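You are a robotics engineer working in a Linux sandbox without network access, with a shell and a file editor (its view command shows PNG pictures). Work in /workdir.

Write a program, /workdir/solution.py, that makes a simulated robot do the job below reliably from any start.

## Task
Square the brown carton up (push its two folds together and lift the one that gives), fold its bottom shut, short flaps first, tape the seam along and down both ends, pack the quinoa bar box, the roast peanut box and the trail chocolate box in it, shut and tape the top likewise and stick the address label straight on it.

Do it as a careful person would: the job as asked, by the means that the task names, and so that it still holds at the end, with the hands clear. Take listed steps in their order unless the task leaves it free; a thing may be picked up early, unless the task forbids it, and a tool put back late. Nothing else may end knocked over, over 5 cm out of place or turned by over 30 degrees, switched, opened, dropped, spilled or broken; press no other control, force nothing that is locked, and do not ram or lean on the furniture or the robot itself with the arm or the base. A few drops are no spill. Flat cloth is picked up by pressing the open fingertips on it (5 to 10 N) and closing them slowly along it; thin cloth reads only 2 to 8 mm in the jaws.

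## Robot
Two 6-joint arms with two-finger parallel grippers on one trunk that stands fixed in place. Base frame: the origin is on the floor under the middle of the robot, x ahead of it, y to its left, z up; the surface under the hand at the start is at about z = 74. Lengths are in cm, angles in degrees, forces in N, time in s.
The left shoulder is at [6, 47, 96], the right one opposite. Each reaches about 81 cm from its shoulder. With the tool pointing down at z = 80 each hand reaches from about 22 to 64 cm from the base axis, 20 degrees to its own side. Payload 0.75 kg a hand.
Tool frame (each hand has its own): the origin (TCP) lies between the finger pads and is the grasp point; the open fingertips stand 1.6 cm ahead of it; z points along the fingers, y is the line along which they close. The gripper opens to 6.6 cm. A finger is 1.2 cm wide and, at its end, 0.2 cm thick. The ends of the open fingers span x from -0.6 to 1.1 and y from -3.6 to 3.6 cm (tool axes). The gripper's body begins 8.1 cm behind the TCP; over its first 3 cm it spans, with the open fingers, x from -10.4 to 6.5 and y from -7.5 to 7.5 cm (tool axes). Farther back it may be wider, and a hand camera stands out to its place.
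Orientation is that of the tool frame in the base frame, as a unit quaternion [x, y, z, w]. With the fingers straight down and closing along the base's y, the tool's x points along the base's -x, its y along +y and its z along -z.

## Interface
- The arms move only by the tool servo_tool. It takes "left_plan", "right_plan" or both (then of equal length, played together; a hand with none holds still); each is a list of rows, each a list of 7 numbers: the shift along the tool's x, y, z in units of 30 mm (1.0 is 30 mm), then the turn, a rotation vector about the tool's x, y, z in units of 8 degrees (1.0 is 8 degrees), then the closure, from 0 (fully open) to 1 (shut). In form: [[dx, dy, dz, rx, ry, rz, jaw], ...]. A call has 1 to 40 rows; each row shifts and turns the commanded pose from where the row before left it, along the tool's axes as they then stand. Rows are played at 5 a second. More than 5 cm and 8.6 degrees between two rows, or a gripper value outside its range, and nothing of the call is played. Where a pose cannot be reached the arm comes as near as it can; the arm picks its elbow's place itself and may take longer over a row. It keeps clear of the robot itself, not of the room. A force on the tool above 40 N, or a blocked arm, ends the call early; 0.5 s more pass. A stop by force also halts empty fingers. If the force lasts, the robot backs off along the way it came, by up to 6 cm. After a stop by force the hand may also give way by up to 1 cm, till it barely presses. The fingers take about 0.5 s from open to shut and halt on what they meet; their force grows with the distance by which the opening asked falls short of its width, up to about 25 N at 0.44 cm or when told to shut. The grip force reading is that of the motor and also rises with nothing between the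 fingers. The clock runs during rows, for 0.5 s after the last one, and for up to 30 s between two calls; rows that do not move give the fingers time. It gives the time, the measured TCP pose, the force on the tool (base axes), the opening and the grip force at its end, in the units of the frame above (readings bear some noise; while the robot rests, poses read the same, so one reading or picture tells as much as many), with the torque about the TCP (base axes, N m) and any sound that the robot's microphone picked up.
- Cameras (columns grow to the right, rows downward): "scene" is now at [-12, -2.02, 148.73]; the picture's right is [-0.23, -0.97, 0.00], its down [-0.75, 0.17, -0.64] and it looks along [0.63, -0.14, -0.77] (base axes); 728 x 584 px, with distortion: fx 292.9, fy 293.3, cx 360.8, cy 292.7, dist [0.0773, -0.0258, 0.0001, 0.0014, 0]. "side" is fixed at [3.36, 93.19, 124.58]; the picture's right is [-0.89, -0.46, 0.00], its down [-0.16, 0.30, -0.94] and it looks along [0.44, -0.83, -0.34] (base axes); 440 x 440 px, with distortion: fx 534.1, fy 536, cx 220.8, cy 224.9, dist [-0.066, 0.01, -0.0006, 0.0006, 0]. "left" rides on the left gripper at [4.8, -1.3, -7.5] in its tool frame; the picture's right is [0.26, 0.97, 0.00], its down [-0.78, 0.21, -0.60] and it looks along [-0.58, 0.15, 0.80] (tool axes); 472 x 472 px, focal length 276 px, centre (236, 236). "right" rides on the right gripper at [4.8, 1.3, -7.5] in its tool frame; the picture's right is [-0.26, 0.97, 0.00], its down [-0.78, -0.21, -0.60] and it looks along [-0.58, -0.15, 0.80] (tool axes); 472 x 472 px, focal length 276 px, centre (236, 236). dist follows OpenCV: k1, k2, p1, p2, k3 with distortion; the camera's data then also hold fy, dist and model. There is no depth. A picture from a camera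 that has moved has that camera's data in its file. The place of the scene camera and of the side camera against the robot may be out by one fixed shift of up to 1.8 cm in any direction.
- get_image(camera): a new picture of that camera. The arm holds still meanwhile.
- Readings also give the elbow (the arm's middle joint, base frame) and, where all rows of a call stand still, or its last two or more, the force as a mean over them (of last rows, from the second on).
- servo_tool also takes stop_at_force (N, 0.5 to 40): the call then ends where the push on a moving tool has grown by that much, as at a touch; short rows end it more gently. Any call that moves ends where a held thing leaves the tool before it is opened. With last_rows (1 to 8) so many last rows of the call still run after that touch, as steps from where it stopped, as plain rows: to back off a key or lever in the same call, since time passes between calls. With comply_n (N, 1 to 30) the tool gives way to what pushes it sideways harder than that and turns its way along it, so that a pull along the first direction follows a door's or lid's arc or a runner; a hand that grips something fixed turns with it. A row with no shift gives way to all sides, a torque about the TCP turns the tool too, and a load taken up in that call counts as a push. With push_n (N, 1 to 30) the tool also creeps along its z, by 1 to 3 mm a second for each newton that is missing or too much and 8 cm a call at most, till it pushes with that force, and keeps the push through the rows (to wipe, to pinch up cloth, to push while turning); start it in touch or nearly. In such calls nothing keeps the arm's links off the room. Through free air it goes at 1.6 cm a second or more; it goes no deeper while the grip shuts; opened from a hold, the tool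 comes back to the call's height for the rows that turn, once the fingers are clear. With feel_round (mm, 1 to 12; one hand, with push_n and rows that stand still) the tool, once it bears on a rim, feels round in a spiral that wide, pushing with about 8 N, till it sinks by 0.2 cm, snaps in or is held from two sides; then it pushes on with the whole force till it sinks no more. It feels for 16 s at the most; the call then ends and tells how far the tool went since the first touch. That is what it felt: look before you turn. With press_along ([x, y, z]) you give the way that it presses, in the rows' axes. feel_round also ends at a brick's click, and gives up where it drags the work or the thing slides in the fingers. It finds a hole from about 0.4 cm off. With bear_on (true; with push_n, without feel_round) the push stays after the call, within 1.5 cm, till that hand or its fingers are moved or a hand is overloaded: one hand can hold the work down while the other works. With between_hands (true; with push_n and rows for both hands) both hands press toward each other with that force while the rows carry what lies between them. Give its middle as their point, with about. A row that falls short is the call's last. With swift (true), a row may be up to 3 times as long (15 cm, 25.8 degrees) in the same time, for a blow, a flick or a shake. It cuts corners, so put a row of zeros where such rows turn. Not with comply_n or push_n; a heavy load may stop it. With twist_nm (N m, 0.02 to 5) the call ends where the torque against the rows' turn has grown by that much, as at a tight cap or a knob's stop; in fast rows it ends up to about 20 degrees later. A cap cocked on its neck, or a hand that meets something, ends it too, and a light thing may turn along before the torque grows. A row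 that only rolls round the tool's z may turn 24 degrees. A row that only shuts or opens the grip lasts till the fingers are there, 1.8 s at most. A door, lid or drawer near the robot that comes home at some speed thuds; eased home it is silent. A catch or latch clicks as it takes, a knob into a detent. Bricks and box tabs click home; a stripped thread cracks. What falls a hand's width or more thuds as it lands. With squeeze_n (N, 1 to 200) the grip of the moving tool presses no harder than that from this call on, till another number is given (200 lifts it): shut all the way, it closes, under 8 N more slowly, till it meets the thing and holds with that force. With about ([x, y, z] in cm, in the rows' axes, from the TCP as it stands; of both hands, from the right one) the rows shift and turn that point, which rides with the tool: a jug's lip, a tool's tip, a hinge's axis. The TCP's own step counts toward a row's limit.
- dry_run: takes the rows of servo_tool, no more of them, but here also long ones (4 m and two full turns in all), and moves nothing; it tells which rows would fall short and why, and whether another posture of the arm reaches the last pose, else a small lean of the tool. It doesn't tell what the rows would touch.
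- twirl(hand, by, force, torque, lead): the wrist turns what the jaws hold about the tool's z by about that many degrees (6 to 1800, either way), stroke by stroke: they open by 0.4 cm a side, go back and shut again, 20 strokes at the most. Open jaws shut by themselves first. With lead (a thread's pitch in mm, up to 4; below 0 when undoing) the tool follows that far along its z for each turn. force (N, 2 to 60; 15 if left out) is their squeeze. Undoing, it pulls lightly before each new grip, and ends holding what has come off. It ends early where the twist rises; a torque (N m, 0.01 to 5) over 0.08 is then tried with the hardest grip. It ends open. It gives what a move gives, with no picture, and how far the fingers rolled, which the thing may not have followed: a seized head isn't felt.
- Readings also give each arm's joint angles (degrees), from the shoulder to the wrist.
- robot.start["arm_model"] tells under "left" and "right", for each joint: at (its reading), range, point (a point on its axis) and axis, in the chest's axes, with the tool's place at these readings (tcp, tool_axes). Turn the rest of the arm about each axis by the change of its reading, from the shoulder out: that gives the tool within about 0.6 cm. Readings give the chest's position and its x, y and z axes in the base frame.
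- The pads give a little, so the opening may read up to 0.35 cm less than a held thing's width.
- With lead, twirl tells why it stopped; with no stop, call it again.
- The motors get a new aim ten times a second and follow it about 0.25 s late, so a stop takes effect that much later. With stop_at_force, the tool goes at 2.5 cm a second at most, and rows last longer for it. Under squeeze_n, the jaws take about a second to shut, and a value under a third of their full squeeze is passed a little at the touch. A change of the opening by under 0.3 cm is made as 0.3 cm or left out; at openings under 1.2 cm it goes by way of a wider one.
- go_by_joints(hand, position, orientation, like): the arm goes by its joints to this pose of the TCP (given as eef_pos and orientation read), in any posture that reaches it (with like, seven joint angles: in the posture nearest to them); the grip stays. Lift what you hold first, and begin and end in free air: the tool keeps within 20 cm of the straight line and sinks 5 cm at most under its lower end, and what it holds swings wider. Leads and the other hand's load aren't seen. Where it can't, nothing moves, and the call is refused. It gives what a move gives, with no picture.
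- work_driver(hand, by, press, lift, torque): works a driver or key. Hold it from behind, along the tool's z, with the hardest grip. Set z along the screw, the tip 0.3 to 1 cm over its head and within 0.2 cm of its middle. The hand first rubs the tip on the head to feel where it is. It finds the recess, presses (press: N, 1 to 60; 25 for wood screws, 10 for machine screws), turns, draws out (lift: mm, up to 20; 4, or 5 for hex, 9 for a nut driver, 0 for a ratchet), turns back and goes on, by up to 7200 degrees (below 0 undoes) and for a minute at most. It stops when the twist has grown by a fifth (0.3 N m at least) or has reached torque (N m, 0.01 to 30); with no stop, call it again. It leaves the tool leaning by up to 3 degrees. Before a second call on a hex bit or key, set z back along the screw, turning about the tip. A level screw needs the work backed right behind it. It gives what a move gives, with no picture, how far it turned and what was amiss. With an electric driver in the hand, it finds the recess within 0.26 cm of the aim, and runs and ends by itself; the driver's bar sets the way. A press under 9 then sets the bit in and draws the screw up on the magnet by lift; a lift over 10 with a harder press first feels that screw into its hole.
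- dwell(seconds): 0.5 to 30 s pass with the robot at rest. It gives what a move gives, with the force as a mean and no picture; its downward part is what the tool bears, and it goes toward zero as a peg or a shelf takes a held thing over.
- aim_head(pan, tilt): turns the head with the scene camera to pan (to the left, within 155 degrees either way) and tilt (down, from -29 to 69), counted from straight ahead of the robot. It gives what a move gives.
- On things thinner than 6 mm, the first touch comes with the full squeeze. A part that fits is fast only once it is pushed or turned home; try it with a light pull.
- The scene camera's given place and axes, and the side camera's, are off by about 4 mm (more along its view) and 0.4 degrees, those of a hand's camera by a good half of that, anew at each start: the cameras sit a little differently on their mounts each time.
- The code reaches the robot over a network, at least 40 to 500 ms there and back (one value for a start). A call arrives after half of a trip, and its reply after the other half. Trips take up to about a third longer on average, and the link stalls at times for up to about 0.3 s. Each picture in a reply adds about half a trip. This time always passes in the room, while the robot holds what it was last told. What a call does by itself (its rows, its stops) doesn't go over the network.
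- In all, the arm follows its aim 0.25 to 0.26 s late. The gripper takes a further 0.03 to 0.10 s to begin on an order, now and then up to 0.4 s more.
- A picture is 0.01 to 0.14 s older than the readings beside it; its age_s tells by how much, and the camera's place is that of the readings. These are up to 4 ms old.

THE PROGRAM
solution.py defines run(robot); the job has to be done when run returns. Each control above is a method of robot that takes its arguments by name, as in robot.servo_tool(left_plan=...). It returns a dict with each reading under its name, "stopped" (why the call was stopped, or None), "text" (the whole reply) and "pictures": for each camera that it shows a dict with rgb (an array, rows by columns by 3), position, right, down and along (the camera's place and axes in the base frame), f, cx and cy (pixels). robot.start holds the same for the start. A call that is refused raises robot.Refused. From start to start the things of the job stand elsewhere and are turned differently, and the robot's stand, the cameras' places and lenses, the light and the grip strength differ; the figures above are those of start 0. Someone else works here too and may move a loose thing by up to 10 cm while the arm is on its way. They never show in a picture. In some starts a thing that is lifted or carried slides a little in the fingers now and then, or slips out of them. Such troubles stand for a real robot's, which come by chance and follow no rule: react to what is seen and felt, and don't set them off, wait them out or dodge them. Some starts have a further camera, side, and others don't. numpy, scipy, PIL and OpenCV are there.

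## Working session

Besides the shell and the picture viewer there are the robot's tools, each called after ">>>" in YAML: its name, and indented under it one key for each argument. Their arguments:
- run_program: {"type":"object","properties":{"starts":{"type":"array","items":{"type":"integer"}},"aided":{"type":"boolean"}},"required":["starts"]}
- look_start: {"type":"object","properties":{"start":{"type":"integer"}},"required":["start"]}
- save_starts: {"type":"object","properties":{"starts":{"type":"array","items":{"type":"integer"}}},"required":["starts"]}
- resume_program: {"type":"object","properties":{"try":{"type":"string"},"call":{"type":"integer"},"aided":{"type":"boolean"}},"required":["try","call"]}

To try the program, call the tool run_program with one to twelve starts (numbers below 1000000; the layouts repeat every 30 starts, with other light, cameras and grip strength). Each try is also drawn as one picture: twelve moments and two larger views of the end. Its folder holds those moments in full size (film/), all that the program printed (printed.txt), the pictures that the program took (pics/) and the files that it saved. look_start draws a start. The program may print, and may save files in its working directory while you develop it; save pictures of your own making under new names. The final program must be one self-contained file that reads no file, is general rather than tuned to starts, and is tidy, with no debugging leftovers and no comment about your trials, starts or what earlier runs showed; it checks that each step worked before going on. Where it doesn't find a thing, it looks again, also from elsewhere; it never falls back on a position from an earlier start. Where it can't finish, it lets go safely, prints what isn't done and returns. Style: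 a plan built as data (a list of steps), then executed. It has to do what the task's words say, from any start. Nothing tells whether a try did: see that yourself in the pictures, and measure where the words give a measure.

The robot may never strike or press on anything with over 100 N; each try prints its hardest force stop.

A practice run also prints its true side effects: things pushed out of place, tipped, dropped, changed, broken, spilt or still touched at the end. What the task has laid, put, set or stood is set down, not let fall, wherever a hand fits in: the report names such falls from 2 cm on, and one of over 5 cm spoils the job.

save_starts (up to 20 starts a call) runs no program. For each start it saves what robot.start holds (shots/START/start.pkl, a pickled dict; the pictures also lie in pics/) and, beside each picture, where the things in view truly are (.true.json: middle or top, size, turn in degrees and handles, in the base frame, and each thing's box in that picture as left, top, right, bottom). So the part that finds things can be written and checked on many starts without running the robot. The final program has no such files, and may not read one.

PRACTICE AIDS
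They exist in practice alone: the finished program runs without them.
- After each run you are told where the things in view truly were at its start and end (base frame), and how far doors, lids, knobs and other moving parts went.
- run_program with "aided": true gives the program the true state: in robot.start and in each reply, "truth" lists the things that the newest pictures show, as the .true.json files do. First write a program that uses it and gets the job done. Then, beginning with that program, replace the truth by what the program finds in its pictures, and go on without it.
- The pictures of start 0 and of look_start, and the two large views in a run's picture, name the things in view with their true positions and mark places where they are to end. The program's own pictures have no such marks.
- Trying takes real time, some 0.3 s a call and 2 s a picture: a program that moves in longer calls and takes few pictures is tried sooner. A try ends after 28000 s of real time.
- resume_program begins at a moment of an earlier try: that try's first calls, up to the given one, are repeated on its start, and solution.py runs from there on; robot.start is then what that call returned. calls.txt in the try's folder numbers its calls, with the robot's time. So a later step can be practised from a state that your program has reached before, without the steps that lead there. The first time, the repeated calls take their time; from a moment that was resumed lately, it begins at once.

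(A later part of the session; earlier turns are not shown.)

```bash
cd /workdir && cat src/30_cal.py src/35_room.py src/37_poses.py
```

```text
# ---------------------------------------------------------------- cameras

class View:
    """A picture with its camera's pose."""

    def __init__(self, picture, arm=None):
        self.rgb, self.arm, self.q = picture["rgb"], arm, None if arm is None else arm.q
        self.matrix = np.array([[picture["f"], 0, picture["cx"] - 0.5],
                                [0, picture.get("fy", picture["f"]), picture["cy"] - 0.5], [0, 0, 1]])
        self.dist = np.array(picture.get("dist", [0] * 5), float)
        axes = np.column_stack([picture[k] for k in ("right", "down", "along")])
        self.given = np.array(picture["position"], float), Rotation.from_matrix(axes).as_matrix()
        self.origin, self.axes = self.given

    def correct(self, mount, zero=None):
        """Set the true pose from the errors of the camera's mount and of the joints that carry it."""
        origin, axes = self.given
        origin, axes = origin + axes @ mount[:3], axes @ turn(mount[3:])
        if self.arm is not None:
            (p0, axes0), (p1, axes1) = forward(self.arm.side, self.q), forward(self.arm.side, self.q + zero)
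            origin, axes = p1 + axes1 @ axes0.T @ (origin - p0), axes1 @ axes0.T @ axes
        self.origin, self.axes = origin, axes
        return self

    def project(self, points):
        local = (np.asarray(points, float) - self.origin) @ self.axes
        x, y = np.moveaxis(local[..., :2] / np.maximum(local[..., 2:], 0.3), -1, 0).clip(-2.0, 2.0)
        k1, k2, p1, p2, _ = self.dist
        r = np.minimum(x * x + y * y, 2.6)
        gain = 1 + k1 * r + k2 * r * r
        bent = np.stack([x * gain + 2 * p1 * x * y + p2 * (r + 2 * x * x),
                         y * gain + 2 * p2 * x * y + p1 * (r + 2 * y * y)], -1)
        return bent * np.diag(self.matrix)[:2] + self.matrix[:2, 2]

    def sights(self, pixels):
        """Unit rays through pixels, in the camera's axes."""
        flat = cv2.undistortPoints(np.asarray(pixels, float).reshape(-1, 1, 2), self.matrix, self.dist)[:, 0]
        return unit(np.c_[flat, np.ones(len(flat))])

    def on_plane(self, pixels, z):
        rays = self.sights(pixels) @ self.axes.T
        return self.origin + rays * (z - self.origin[2]) / rays[:, 2:]


def match_views(views):
    """Pairs of rays from two views that see the same spot: view numbers and rays in camera axes."""
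    sift, matcher, found, pairs = cv2.SIFT_create(2000, contrastThreshold=0.015), cv2.BFMatcher(), [], []
    for view in views:
        spots, looks = sift.detectAndCompute(cv2.cvtColor(view.rgb, cv2.COLOR_RGB2GRAY), None)
        found.append((view.sights([np.subtract(spot.pt, 0.25) for spot in spots]), looks))
    for i, j in zip(*np.triu_indices(len(views), 1)):
        best = matcher.knnMatch(found[i][1], found[j][1], k=2)
        good = np.array([(m.queryIdx, m.trainIdx) for m, n in best if m.distance < 0.75 * n.distance], int)
        if len(good) < 12:
            continue
        a, b = found[i][0][good[:, 0]], found[j][0][good[:, 1]]
        plane = unit(np.cross(views[j].origin - views[i].origin, a @ views[i].axes.T))
        keep = (abs((plane * (b @ views[j].axes.T)).sum(1)) < 0.16) & (np.linalg.norm(a - b, axis=1) > 0.02)
        a, b = a[keep], b[keep]
        if len(a) < 12:
            continue
        keep = cv2.findEssentialMat(a[:, :2] / a[:, 2:], b[:, :2] / b[:, 2:], np.eye(3), cv2.RANSAC, 0.999, 0.004)[1]
        if keep is not None and keep.sum() >= 10:
            keep = np.flatnonzero(keep)
            keep = keep[::len(keep) // 100 + 1]
            pairs.append(np.c_[np.tile([i, j], (len(keep), 1)), a[keep], b[keep]])
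    if not pairs:
        raise Trouble("the cameras see nothing in common")
    pairs = np.vstack(pairs)
    return pairs[:, 0].astype(int), pairs[:, 1].astype(int), pairs[:, 2:5], pairs[:, 5:]


def solve_errors(views):
    """Joint zeros and camera mounts that make all views agree: rows for left, right and the scene camera."""
    first, second, a, b = match_views(views)
    joints, mount = [0.6, 0.6, 0.6, 2.0, 2.0, 2.0], [0.2, 0.2, 0.35, 0.2, 0.2, 0.2]
    spread = np.array([mount + joints, mount + joints, [1.2, 1.2, 1.2, 0.4, 0.4, 0.4] + [1e-6] * 6])

    def misses(x):
        errors = x.reshape(3, 12) * spread
        for view in views:
            row = errors[2 if view.arm is None else int(view.arm.side == "right")]
            view.correct(row[:6], row[6:])
        origins, axes = np.array([v.origin for v in views]), np.array([v.axes for v in views])
        base = unit(origins[second] - origins[first])
        u, v = np.einsum("kij,kj->ki", axes[first], a), np.einsum("kij,kj->ki", axes[second], b)
        nu, nv = np.cross(base, u), np.cross(base, v)
        return 280 * (nu * v).sum(1) / np.sqrt((nu * nu).sum(1) + (nv * nv).sum(1) + 1e-4)

    x = np.zeros(36)
    for scale in (20, 6, 2, 0.8, 0.5):
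        weight = 0.6 / (1 + (misses(x) / scale) ** 2)
        x = least_squares(lambda y: np.r_[misses(y) * weight, y], x, max_nfev=4).x
    return x.reshape(3, 12) * spread, int((abs(misses(x)) < 0.7).sum()), len(a)


# ---------------------------------------------------------------- things and clearance

class Block(namedtuple("Block", "middle yaw size")):
    """An upright cuboid."""

    @property
    def axes(self):
        return turn(Z, self.yaw)

    def corners(self):
        signs = np.array([[x, y, z] for z in (-1, 1) for x, y in ((-1, -1), (1, -1), (1, 1), (-1, 1))])
        return self.middle + signs * self.size / 2 @ self.axes.T

    def distance(self, points):
        out = abs((points - self.middle) @ self.axes) - self.size / 2
        return np.linalg.norm(out.clip(0), axis=-1) + out.max(-1).clip(None, 0)


def hand_points(pose):
    """Points on the skin of a hand: fingers, rail, both cameras and the wrist."""
    points = [(0.2 + x * (0.6 + 0.2 * d), y * (pose.gap / 2 + 0.3 + 0.2 * d), TIP - d)
              for d in np.arange(0, 9.8, 0.8) for x in (-1, 0, 1) for y in (-1, 1)]
    for xs, ys, zs in (((-2, 2), np.linspace(-7.5, 7.5, 9), (-8.1, -11.1)), ((3.5, 6.5), (-3, 0, 3), (-7.2, -10)),
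                       ((-6.5, -8.5, -10.4), (-2.2, 0, 2.2), (-8.1, -13)), ((-3, 3), (-3, 3), (-14, -17, -20, -23))):
        points += [(x, y, z) for x in xs for y in ys for z in zs]
    return pose.p + np.array(points) @ pose.axes.T


def clearance(poses, blocks):
    points = np.vstack([hand_points(pose) for pose in poses])
    return min(block.distance(points).min() for block in blocks)


def reach(side, poses):
    return min(margin(side, *pose[:2]) for pose in poses)


def shifted(pose, by, gap=None):
    return Pose(pose.p + by, pose.axes, pose.gap if gap is None else gap)


def backed(pose, by, gap=None):
    return shifted(pose, -by * pose.axes[:, 2], gap)



LONG, WIDE, DEEP, FLAP, CARD = 22.0, 15.0, 10.0, 7.5, 0.35


class Carton(namedtuple("Carton", "middle axes")):
    """The carton's pose: its axes run along the seam, across the seam and toward the bottom."""

    def holds(self, pose):
        return Pose(self.middle + self.axes @ pose.p, self.axes @ pose.axes, pose.gap, self.axes @ pose.push)

    def resting(self, place, bottom, lift=0.0):
        """This pose moved onto the table at a place; the bottom flaps stand out by a given length."""
        corners = Block(Z * (bottom - FLAP) / 2, 0, vec(LONG + 2 * CARD, WIDE + 2 * CARD, DEEP + FLAP + bottom)).corners()
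        return Carton(at_height(place, TABLE + lift - (corners @ self.axes[2]).min()), self.axes)

    def way_to(self, place, axes, bottom, count=9):
        """Stations from here to another place and turn, clear of the table."""
        spin = turn_of(axes @ self.axes.T)
        way = [Carton(None, turn(spin, t) @ self.axes).resting(self.middle + (place - self.middle) * t, bottom, 1.5)
               for t in np.linspace(0, 1, count)]
        return [self, *way, way[-1].resting(place, bottom)]


# ---------------------------------------------------------------- hand poses on the upright carton

def flap_press(side, rim, yaw, short):
    """How a hand folds the flap on its side: gives its pose as a function of the flap's angle."""
    out = heading(yaw if short else yaw - 90) * (1 if side == "left" else -1)
    half, moment = (LONG / 2, 22) if short else (WIDE / 2, 30)

    def press(skew, angle, share=1.0, off=0.0, radius=None):
        up, normal = Z * cos(angle) - out * sin(angle), out * cos(angle) + Z * sin(angle)
        pitch = np.interp(angle, [0, 90, 145], [15, 45, 68] if short else [22, 38, 38])
        lever = np.interp(angle, [30, 100, 135], [6, 4.2, 3.6] if short else [6, 4.6, 4.6])
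        axes = frame(heading(yaw_of(-out) + skew, pitch), x=-Z)
        tip = rim + out * half + up * (radius or lever) + normal * (CARD + off + 0.6 * abs(axes[:, 0] @ normal))
        push = normal + Z * (0 if radius else 0.3 * max(cos(angle), 0))
        return tip_pose(tip, axes, OPEN if short else 0.0, -push * share * moment / lever)

    def room(skew):
        stages = [(0, 0, 3), (0, 0, 0, 3), (45,), (90,)] + [(145,)] * short
        return min(reach(side, [press(skew, *stage) for stage in stages]), 7) - abs(skew) / 15

    return partial(press, max((0,) if short else range(0, 50, 5), key=room))


def straddle(rim, yaw, up=0.0, force=0.0):
    """The left hand with a fingertip on each long flap."""
    return tip_pose(rim + heading(yaw) * 4 + Z * (0.75 + up), frame(heading(yaw + 180, 55), x=-Z), OPEN, -Z * force)


def steady(rim, yaw, up=0.0, force=0.0):
    """The left hand on the left flap, out of the tape gun's way."""
    poses = [tip_pose(rim + heading(yaw - 90) * 5.8 + heading(yaw) + Z * (0.8 + up), frame(heading(yaw + 90 + skew, 45), x=-Z), 0.0, -Z * force)
             for skew in (45, 35, 25, 15, 0)]
    return poses[max([0] + [k for k, pose in enumerate(poses) if reach("left", [shifted(pose, Z * (4 - up))]) > 6])]
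```

```bash
cd /workdir && sed -n 1,420p src/50_job.py
```

```text
# ---------------------------------------------------------------- the job

BOXES = {"roast peanut box": vec(7.5, 5.2, 4.0), "quinoa bar box": vec(9.0, 4.8, 3.8),
         "trail chocolate box": vec(10.0, 4.5, 3.0)}
SURVEY = np.array([[0, -20, 152, 80, 38, -42], [18, -42, 152, -4, 26, 60], [58, -36, 162, -90, 30, 38],
                   [78, -4, 134, -62, 64, 96], [64, 0, 98, -20, 72, 70], [54, -16, 104, 4, 60, 72],
                   [50, -2, 106, 12, 56, 34], [50, 22, 60, -40, 74, -18]], float)
DOWN = frame(-Z, y=Y)
ROLLER = 1.2
SPOTS = {"standing": (11.5, (-14, -10)), "rolling": (8, (-9, -8)), "packing": (7.5, (-3, 1)), "folding": (9.5, (-13, -8)),
         "taping": (9.5, (-14.5, -12))}
TABLETOP = Block(vec(60, 0, TABLE - 5), 0, vec(200, 300, 10))
TRUNK = Block(vec(8.3, 0, 78.5), 0, vec(20, 120, 10))


class Job:
    def __init__(self, robot):
        self.robot, self.body = robot, Body(robot)
        self.left, self.right = self.body.arms
        self.head = np.zeros(6)     # error of the scene camera
        self.things = {}            # Blocks of what stands on the table, by name

    # ------------------------------------------------------------ looking

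    def look(self, arm=None):
        name = "scene" if arm is None else arm.side
        view = View(self.robot.get_image(camera=name)["pictures"][name], arm)
        return view.correct(self.head) if arm is None else view.correct(arm.mount, arm.zero)

    def withdraw(self, *arms):
        """Lift the hands and take them out of the scene camera's way."""
        arms = arms or self.body.arms
        rests = {arm: Pose(MIRROR[arm.side] @ vec(30, -44 if arm is self.left else -62, 104), DOWN, OPEN) for arm in arms}
        arms = [arm for arm in arms if np.linalg.norm(arm.pose.p - rests[arm].p) > 3]
        if arms:
            self.body.move({arm: self.route(arm, rests[arm]) for arm in arms})

    def route(self, arm, pose, over=None):
        """Waypoints to a pose by way of a safe height."""
        over = self.ceiling() if over is None else over
        stops = [arm.pose, self.raised(arm, arm.pose, over), self.raised(arm, pose, over), pose]
        return [point for a, b in zip(stops, stops[1:]) for point in arm.leg(a, b)]

    def ceiling(self):
        return max([TABLE + 8] + [block.corners()[:, 2].max() for block in self.things.values()]) + 3

    @staticmethod
    def raised(arm, pose, over):
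        """The pose lifted till the hand is above a height; drawn in or tipped down if that is out of reach."""
        inward = unit(at_height(MIRROR[arm.side] @ SHOULDER - pose.p, 0))
        pivot = unit(np.cross(Z, pose.axes[:, 2]) + 1e-6)
        for tilt, pull in sorted(np.ndindex(5, 13), key=lambda change: 4 * change[0] + change[1]):
            high = Pose(pose.p + inward * pull, turn(pivot, 10 * tilt) @ pose.axes, pose.gap)
            high = shifted(high, Z * max(0.0, over - hand_points(high)[:, 2].min()))
            if reach(arm.side, [high]) > min(reach(arm.side, [pose]) - 1, 0):
                return high
        return pose

    def others(self, *names):
        return [block for name, block in self.things.items() if name not in names]

    def calibrate(self):
        self.robot.aim_head(pan=-12, tilt=47)
        self.withdraw()
        views = [self.look()]
        for k in range(len(SURVEY)):
            self.body.fly({arm: Pose(*forward(arm.side, SURVEY[(k + lead) % len(SURVEY)]), OPEN)
                           for arm, lead in ((self.left, 4), (self.right, 0))})
            views += [self.look(arm) for arm in self.body.arms]
        errors, agreeing, _ = solve_errors(views)
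        if agreeing < 300:
            raise Trouble("the cameras do not agree")
        for arm, row in zip(self.body.arms, errors):
            arm.mount, arm.zero = row[:6], row[6:]
        self.head, self.survey = errors[2, :6], views
        self.withdraw()

    # ------------------------------------------------------------ the small boxes

    def grip_for(self, name, pitches=(0, 12, -12, 24, -24)):
        """The most upright pose in which the left hand can take a box across its width, or None."""
        box = self.things[name]
        for pitch in pitches:
            for yaw in (wrap(box.yaw + 45, 180) - 45, wrap(box.yaw + 45, 180) + 135):
                grip = Pose(at_height(box.middle, box.middle[2] + box.size[2] / 2),
                            frame(heading(yaw, 90 - pitch), y=heading(yaw + 90)), OPEN)
                poses = [grip, backed(grip, 3), backed(grip, 6)]
                if reach("left", poses) > 3 and clearance(poses, self.others(name)) > 0.7:
                    return grip
        return None

    def slide_box(self, name, goal):
        """Draw a box over the table with two fingertips on its top."""
        box, options = self.things[name], []
        way = at_height(goal - box.middle, 0)
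        top = at_height(box.middle, TABLE + box.size[2]) - unit(way) * 0.5
        for arm in self.body.arms:
            for yaw in (box.yaw + 90, box.yaw - 90):
                for lean in (0, 15, -15, 30, -30, 42, -42):
                    pose = tip_pose(top, frame(heading(yaw, 90 - lean), y=heading(yaw + 90)), 4.0)
                    poses = [pose, backed(pose, 4), backed(pose, 8), shifted(pose, way), shifted(pose, way + 4 * Z)]
                    room = clearance(poses, self.others(name) + [TABLETOP])
                    options.append((min(room, 2) * 8 + min(reach(arm.side, poses) - 3, 0) * 20 - abs(lean) / 10, arm, pose))
        _, arm, pose = max(options, key=lambda option: option[0])
        self.body.go(arm, *self.route(arm, backed(pose, 8)), backed(pose, 2))
        self.body.go(arm, shifted(pose, -0.45 * Z), step=0.6)
        self.body.go(arm, shifted(pose, way * (1 + 0.6 / np.linalg.norm(way)) - 0.45 * Z), step=1.0, free=False)
        self.body.go(arm, shifted(arm.pose, Z), backed(arm.pose, 5), step=1.5, free=False)
        self.withdraw(arm)

    def take_box(self, name, *pitches):
        """Grip a box with the left hand and lift it a little."""
        arm = self.left
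        for _ in range(6):
            self.find_boxes()
            grip = self.grip_for(name, *pitches)
            if grip is None:
                self.slide_box(name, self.open_spot(name))
                continue
            self.body.go(arm, *self.route(arm, backed(grip, 6)))
            if not self.refine_box(name, arm) or (grip := self.grip_for(name, *pitches)) is None:
                self.withdraw(arm)
                continue
            self.body.go(arm, backed(grip, 3.5), grip, step=1.0)
            self.body.go(arm, Pose(gap=0.0), squeeze_n=12)
            if abs(arm.opening - BOXES[name][1]) < 0.6:
                self.body.go(arm, backed(grip, 4, 0.0), step=1.2, free=False)
                return grip
            self.body.go(arm, Pose(gap=OPEN), Pose(), backed(grip, 6), free=False)
            self.withdraw(arm)
        raise Trouble(f"the {name} could not be picked up")

    def open_spot(self, name):
        """The nearest free place to which a box can be slid so that the left hand can take it."""
        box = self.things[name]
        spots = [box.middle + far * heading(yaw) for far in (4, 6, 8, 11, 14, 18) for yaw in (135, 160, 110, 180, 90, 60, 0, -135)]
        try:
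            for spot in spots:
                way = np.linspace(box.corners(), box.corners() + spot - box.middle, 6)[1:].reshape(-1, 3)
                self.things[name] = box._replace(middle=spot - 1.5 * unit(spot - box.middle))
                if spot[0] > self.corner[0] + 5 and min(b.distance(way).min() for b in self.others(name)) > 0.3 and self.grip_for(name):
                    return spot
        finally:
            self.things[name] = box
        raise Trouble(f"the {name} is out of reach")

    def set_aside(self, name, place):
        """Clear the work area: put a box by the table's left edge."""
        grip, arm, box = self.take_box(name), self.left, self.things[name]
        spin = turn(Z, wrap(-90 - yaw_of(np.cross(grip.axes[:, 1], Z))))
        middle = at_height(self.corner + vec(5 + 9.5 * place, -7.5, 0), box.middle[2])
        down = Pose(middle + spin @ (grip.p - box.middle), spin @ grip.axes, 0.0)
        self.body.go(arm, *self.route(arm, shifted(down, 2 * Z), self.ceiling() + 2))
        self.body.go(arm, down, step=0.6)
        self.body.go(arm, Pose(gap=OPEN), free=False)
        self.body.go(arm, backed(down, 5, OPEN))
        self.things[name] = Block(middle, -90, box.size)
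        self.withdraw(arm)

    def pack(self, name, along, floor):
        """Set a box down crosswise in the carton, so far along the seam and so high above the table."""
        arm = self.left
        grip, box = self.take_box(name, (12,)), self.things[name]
        rim, yaw = self.standing()
        spin = turn(Z, wrap(yaw - 90 - yaw_of(grip.axes[:, 0])))
        middle = at_height(rim + heading(yaw) * along + heading(yaw + 90) * 1.3, TABLE + floor + box.size[2] / 2)
        down = Pose(middle + spin @ (grip.p - box.middle), spin @ grip.axes, 0.0)
        over = shifted(down, Z * (rim[2] + 5 - down.p[2]))
        body = self.body
        body.go(arm, *self.route(arm, over, self.ceiling() + 1))
        body.go(arm, shifted(down, 3 * Z), step=1.2)
        body.go(arm, shifted(down, 0.2 * Z), step=0.6, free=False); stat(self, 'down'); self.look(arm); print(self.robot.T[name])
        body.go(arm, Pose(gap=box.size[1] + 0.6), Pose(), free=False)
        body.go(arm, shifted(down, 3 * Z, arm.gap), over._replace(gap=arm.gap), step=1.5, free=False)
        self.look(arm); print(self.robot.T[name])
        del self.things[name]
        self.withdraw(arm); stat(self, 'packed', 0)

    # ------------------------------------------------------------ squaring the carton

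    def flat_spot(self):
        return vec(self.corner[0] + 8, min(self.corner[1] - 30.5, -0.5), TABLE)

    def draw_flat(self):
        """Slide the flat carton to where both hands reach its folds."""
        body, goal = self.body, self.flat_spot()

        def press(arm, fold, yaw, up=0.0, push=np.zeros(3)):
            axes, gap = (frame(heading(-82, 45), x=-Z), 0.0) if arm is self.left else (frame(-Z, y=-heading(yaw)), OPEN)
            return tip_pose(fold + heading(yaw) * spots[arm] + Z * (1.2 + up), axes, gap, push)

        for _ in range(5):
            fold, yaw = self.find_flat()[:2]
            if np.linalg.norm(fold - goal) < 2.5 and abs(yaw + 90) < 6:
                return
            spots = {self.left: 2, self.right: 29}
            if reach("left", [press(self.left, fold, yaw, up) for up in (0, 5)]) < 2 or clearance([press(self.left, fold, yaw)], self.others()) < 1:
                spots = {self.right: 19}
            body.move({arm: self.route(arm, press(arm, fold, yaw, 2)) for arm in spots})
            body.move({arm: [press(arm, fold, yaw), press(arm, fold, yaw, 0, -6 * Z)] for arm in spots}, step=0.6)
            body.insist({arm: [press(arm, fold + (goal - fold) * t, yaw - (yaw + 90) * t, 0, -6 * Z) for t in (0.3, 0.7, 1, 1)] for arm in spots},
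                        normal=Z, step=1.5, swing=3); stat(self, 'drawn')
            body.relax()
            body.move({arm: [press(arm, goal, -90), press(arm, goal, -90, 5)] for arm in spots}, step=1.5, free=False)
            self.withdraw()
        raise Trouble("the flat carton could not be moved into place")

    def meet_folds(self, stop, lift, along):
        """Bring the hands down beside the two folds and move them in."""
        beside = {self.left: shifted(stop, -2.2 * along), self.right: shifted(lift, 2.2 * along)}
        self.body.move({arm: self.route(arm, shifted(pose, 2 * Z)) for arm, pose in beside.items()})
        self.body.move({arm: [beside[arm], beside[arm]._replace(push=pose.push * Z), pose._replace(push=pose.push * Z), pose]
                        for arm, pose in zip(beside, (stop, lift))}, step=0.55)

    def open_flat(self):
        """Push the folds together and lift the right one.  Sliding on the table sets each fingertip's edge on its crease."""
        body, left, right = self.body, self.left, self.right
        fold, yaw, angle = self.find_flat()
        along = heading(yaw)

        def stop(force):
            return tip_pose(fold - 0.1 * along + 0.2 * Z, frame(heading(yaw, 45), y=-Z), 0.0, force * along - 4 * Z)

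        def lift(angle, force, down=0.0):
            return tip_pose(fold + along * (LONG + 0.3 + WIDE * cos(angle)) + Z * WIDE * sin(angle),
                            frame(heading(yaw + 180, 45), x=-Z), OPEN, -along * force - Z * down)

        def play(*stages):
            body.move({left: [stop(force) for _, force in stages], right: [lift(*stage) for stage in stages]}, step=0.7, free=False)

        self.meet_folds(stop(8), lift(max(angle, 2), 9, 3), along); stat(self, 'pinch')
        play((10, 9), (16, 16), (24, 20)); stat(self, 'a24')
        play((32, 12), (40, 8), (58, 6)); stat(self, 'a58')
        body.wait(6)
        play((45, 4), (30, 0))
        body.move({left: [shifted(stop(0), Z - 3 * along)], right: [shifted(lift(25, 0), 3 * along)]}, step=1.0, free=False)
        self.withdraw(); stat(self, 'open')

    def square_up(self):
        """Raise the right fold well past square and hold it there, so that the tube stays square."""
        body, left, right = self.body, self.left, self.right
        fold, yaw, start = self.find_flat()
        along = heading(yaw)

        def stop(force):
            return tip_pose(fold - 0.3 * along + 0.55 * Z, frame(heading(yaw, 45), x=-Z), OPEN, force * (along - 0.6 * Z))

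        def lift(angle, force=0.0, down=0.0):
            """One finger's pad bears on the fold and the other fingertip on the upper wall."""
            axes, slope = frame(heading(yaw + 180, 74), y=-along), max(angle, 74)
            corner = fold + along * (LONG + CARD * sin(angle) + WIDE * cos(angle)) + Z * (2 * CARD + WIDE * sin(angle))
            pad = corner - OPEN * cos(74) * (Z + along * cos(slope) / sin(slope))
            return tip_pose(pad + axes[:, 1] * OPEN / 2, axes, OPEN, -along * force - Z * down)

        self.meet_folds(stop(4), shifted(lift(start), 0.3 * Z), along); stat(self, 'pinch')
        rise = [(angle, 5, max(angle - 55, 0) / 4) for angle in range(int(start) + 8, 81, 8)] + [(86, 3, 16)]
        body.move({left: [stop(4)], right: [lift(*stage) for stage in rise]}, step=1.0, free=False); stat(self, 'a85')
        body.wait(4)
        body.go(left, shifted(stop(0), Z - 5 * along), shifted(stop(0), 12 * Z - 16 * along), free=False); stat(self, 'handed')
        body.go(right, *[lift(*stage) for stage in ((95, 3, 16), (105, 2, 12), (115, 1, 9), (125, 0, 7), (135, 0, 6))], step=1.0, free=False); stat(self, 'a135')
        body.wait(10)
        body.go(right, *[lift(angle, 0, max(angle - 100, 0) / 6) for angle in range(125, 84, -10)], backed(lift(85), 4), step=1.0, free=False)
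        self.things["carton"] = Block(fold + along * 11 + Z * 7.7, yaw, vec(22.7, 25, 15.4))
        self.withdraw(); stat(self, 'rest')

    # ------------------------------------------------------------ carrying the carton

    def bearing(self, arm, stations, face, spot):
        """The best way for a hand to bear on a wall at every station, as a pose in the carton's axes."""
        blocks, options = self.others("carton") + [TABLETOP, TRUNK], []
        half = abs(face) @ vec(LONG, WIDE, DEEP) / 2 + CARD
        for phase in range(0, 360, 30):
            across = turn(face, phase) @ Z
            for tilt in (12, 24, 36):
                for flip in (1, -1):
                    axes = frame(across * sin(tilt) - face * cos(tilt), x=flip * across)
                    grip = tip_pose(spot + face * (half + 0.6 * sin(tilt)), axes, 0.0)
                    poses = [place.holds(backed(grip, 3)) for place in (stations[0], stations[-1])]
                    poses[1:1] = [place.holds(grip) for place in stations]
                    joints = np.array([inverse(arm.side, *pose[:2]) for pose in poses])
                    room = min((joints - LOWEST).min(), (HIGHEST - joints).min(), 12)
                    if room > 0 and abs(np.diff(joints, axis=0)).max() < 45:
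                        travel = abs(np.diff(joints, axis=0)).max()
                        options.append((room + 6 * min(clearance(poses, blocks), 2.5) - travel / 4 - tilt / 6, grip))
        if not options:
            raise Trouble(f"the {arm.side} hand cannot follow the carton")
        return max(options, key=lambda option: option[0])[1]

    def carry(self, stations, axis, spot, squeeze=6):
        """Hold the carton between the hands by two opposite walls and take it through stations."""
        side = axis * np.sign(stations[0].axes[1] @ axis)
        faces = {self.left: side, self.right: -side}
        grips = {arm: self.bearing(arm, stations, face, spot) for arm, face in faces.items()}
        print('grips', [(g.axes[:, 2].round(2), g.axes[:, 0].round(2)) for g in grips.values()])

        def at(place, force=0.0, off=0.0):
            return {arm: place.holds(shifted(grip, faces[arm] * off)._replace(push=-faces[arm] * force))
                    for arm, grip in grips.items()}

        def play(*stages, **options):
            self.body.move({arm: [stage[arm] for stage in stages] for arm in grips}, **options)

        self.body.move({arm: self.route(arm, pose) for arm, pose in at(stations[0], off=3).items()})
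        play(at(stations[0]), at(stations[0], squeeze), step=0.7); stat(self, 'held')
        play(*[at(place, squeeze) for place in stations[1:len(stations) // 2]], step=1.2, swing=4, free=False); stat(self, 'mid')
        play(*[at(place, squeeze) for place in stations[len(stations) // 2:]], step=1.2, swing=4, free=False); stat(self, 'down')
        play(at(stations[-1]), at(stations[-1], off=3), step=0.8, free=False)
        self.carton = stations[-1]
        self.withdraw()

    def stand_up(self):
        """Turn the lying tube so that its bottom is up."""
        self.carry(self.find_carton().way_to(self.spot("standing"), turn(Z, -90), FLAP), X, 3.3 * Z)

    def turn_over(self):
        """Roll the carton onto an end wall and from there onto its taped bottom."""
        first = self.find_carton()
        near = -np.sign(first.axes[0, 0])
        upright = turn(Z, -8) @ np.diag([-near, -near, 1.0])
        self.carry(first.way_to(self.spot("rolling"), turn(heading(82), 90) @ upright, CARD), Y, near * 6 * X - 1.5 * Z)
        stat(self, 'quarter')
        self.carry(self.find_carton().way_to(self.spot("packing"), turn(heading(82), 180) @ upright, CARD), Y, -3.8 * Z)
        stat(self, 'over')

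    def spot(self, work):
        """Where the carton stands for a kind of work, by the table's front edge."""
        ahead, (near, far) = SPOTS[work]
        return vec(self.corner[0] + ahead, np.interp(self.corner[0], [27, 32.5], [near, far]), 0)

    # ------------------------------------------------------------ flaps

    def standing(self, shut=False):
        """Find the upright carton; gives the middle of its upper rim and the direction of the seam."""
        carton = self.find_carton()
        self.things["carton"] = Block(carton.middle, yaw_of(carton.axes[:, 0]), vec(LONG + 1, WIDE + 1, DEEP + (1 if shut else 2 * FLAP)))
        return carton.middle + Z * DEEP / 2, wrap(yaw_of(carton.axes[:, 0]) - 130, 180) + 130

    def swing(self, spot, seam):
        """Take the carton by a long flap and set it on a spot with its seam in a given direction."""
        arm, spot = self.right, self.spot(spot)
        rim, yaw = self.standing()

        def pinch(middle, yaw, flip):
            return Pose(at_height(middle + heading(yaw + 90) * (WIDE + CARD) / 2, rim[2] + FLAP - 2.2),
                        frame(-Z, x=flip * heading(yaw)), OPEN)

        flip = max((1, -1), key=lambda f: reach("right", [pinch(rim, yaw, f), pinch(spot, seam, f)]))
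        first, last = pinch(rim, yaw, flip), pinch(spot, seam, flip)
        self.body.go(arm, *self.route(arm, backed(first, 5)))
        self.body.go(arm, first, step=1.2)
        self.body.go(arm, Pose(gap=0.0), squeeze_n=14); stat(self, 'pinched'); print(arm.opening)
        way = [shifted(pinch(rim + (spot - rim) * t, yaw + (seam - yaw) * t, flip), 0.8 * Z, 0.0) for t in np.linspace(0, 1, 7)]
        self.body.go(arm, *way, last._replace(gap=0.0), step=1.2, swing=4, free=False)
        self.body.go(arm, Pose(gap=OPEN), free=False)
        self.body.go(arm, backed(last, 5))
        self.carton = Carton(at_height(spot, self.carton.middle[2]), turn(Z, seam - yaw) @ self.carton.axes)
        self.withdraw(arm); stat(self, 'swung', 0)

    def bend(self, left, right):
        """Pinch each long flap at a first angle, hold it at a second till it sets and let go at a third."""
        body, (rim, yaw) = self.body, self.standing()
        angles = {self.left: left, self.right: right}

        def pinch(arm, stage, style, gap=0.0, back=0.0):
            (along, flip), angle = style, np.interp(stage, [0, 1, 2], angles[arm])
            out = heading(yaw - 90 if arm is self.left else yaw + 90)
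            up = Z * cos(angle) - out * sin(angle)
            return Pose(rim + out * (WIDE + CARD) / 2 + heading(yaw) * along + up * (5.3 + back), frame(-up, x=flip * heading(yaw)), gap)

        def room(arm, style):
            return reach(arm.side, [pinch(arm, stage, style, back=4.5 * (stage in (0, 2))) for stage in np.linspace(0, 2, 25)])

        def play(stages, gap=0.0, back=0.0, **options):
            body.move({arm: [pinch(arm, stage, styles[arm], gap, back) for stage in stages] for arm in body.arms}, **options)

        staggers = [{arm: max(((along, 1), (along, -1)), key=lambda style: room(arm, style)) for arm, along in zip(body.arms, stagger)}
                    for stagger in ((7, -1), (-1, 7))]
        styles = max(staggers, key=lambda option: min(room(arm, option[arm]) for arm in body.arms)); print([(styles[a], room(a, styles[a])) for a in body.arms])
        body.move({arm: self.route(arm, pinch(arm, 0, styles[arm], OPEN, 4.5)) for arm in body.arms})
        play([0], OPEN, step=1.2)
        play([0], squeeze_n=200); print(self.left.opening, self.right.opening)
        play(np.linspace(0, 1, 9), step=0.8, swing=3, free=False); stat(self, 'bent')
        body.wait(10)
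        play(np.linspace(1, 2, 4), step=0.8, swing=3, free=False)
        play([2], OPEN, free=False)
        play([2], OPEN, 4.5, step=1.5)
        self.withdraw(); stat(self, 'rest', 0)

    def fold(self, short):
        """Break the creases of two opposite flaps, each against the other hand, then hold both folded till they set."""
        body, left, right = self.body, self.left, self.right
        rim, yaw = self.standing()
        presses = {arm: flap_press(arm.side, rim, yaw, short) for arm in body.arms}

        def paths(stages):
            return {arm: [presses[arm](*stage) for stage in way] for arm, way in stages.items()}

        body.move({arm: self.route(arm, presses[arm](0, 0, 3)) for arm in body.arms})
        broken, rest, last = (110, 60, 145) if short else (50, 22, 90)
        angles = range(10, broken + 1, 10)
        for folding, backing, lean, radius in ((right, left, 0, 3.0), (left, right, *((0, -0.8) if short else (28, 3.2)))):
            body.move(paths({folding: [(0, 0, 2), (0, 0, 2), (0, 0)],
                             backing: [(0, 0, 2), (lean, 0, 2, radius), (lean, 0, 0, radius)]}), step=0.8)
            body.insist(paths({folding: [(angle,) for angle in angles],
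                               backing: [(lean, max(cos(angle), 0) / cos(lean), 0, radius) for angle in angles]}), step=0.8)
            stat(self, 'down')
            body.wait(10 if short else 3)
            body.relax()
            body.move(paths({folding: [(broken - 12, 0.4), (rest, 0), (rest, 0, 2)],
                             backing: [(lean, 0.2, 0, radius), (lean, 0, 0, radius), (lean, 0, 2, radius)]}), step=0.8, free=False)
            stat(self, 'let', 0)
        body.move(paths({left: [(rest, 0, 2)] * 3 + [(rest, 0)], right: [(0, 0, 2.5), (rest / 2, 0, 2), (rest, 0, 2), (rest, 0)]}), step=0.8)
        shutting = paths({arm: [(angle, min(1, (angle - rest) / 25)) for angle in np.linspace(rest, last, 9)[1:]] for arm in body.arms})
        if short:
            body.insist(shutting, step=0.8)
            leaving = [(last - back, 0) for back in range(10, 51, 10)] + [(last - 55, 0, 2)]
        else:
            body.move(shutting, step=0.8, free=False)
            body.move(paths({arm: [(last, 1.3)] for arm in body.arms}), free=False)
```

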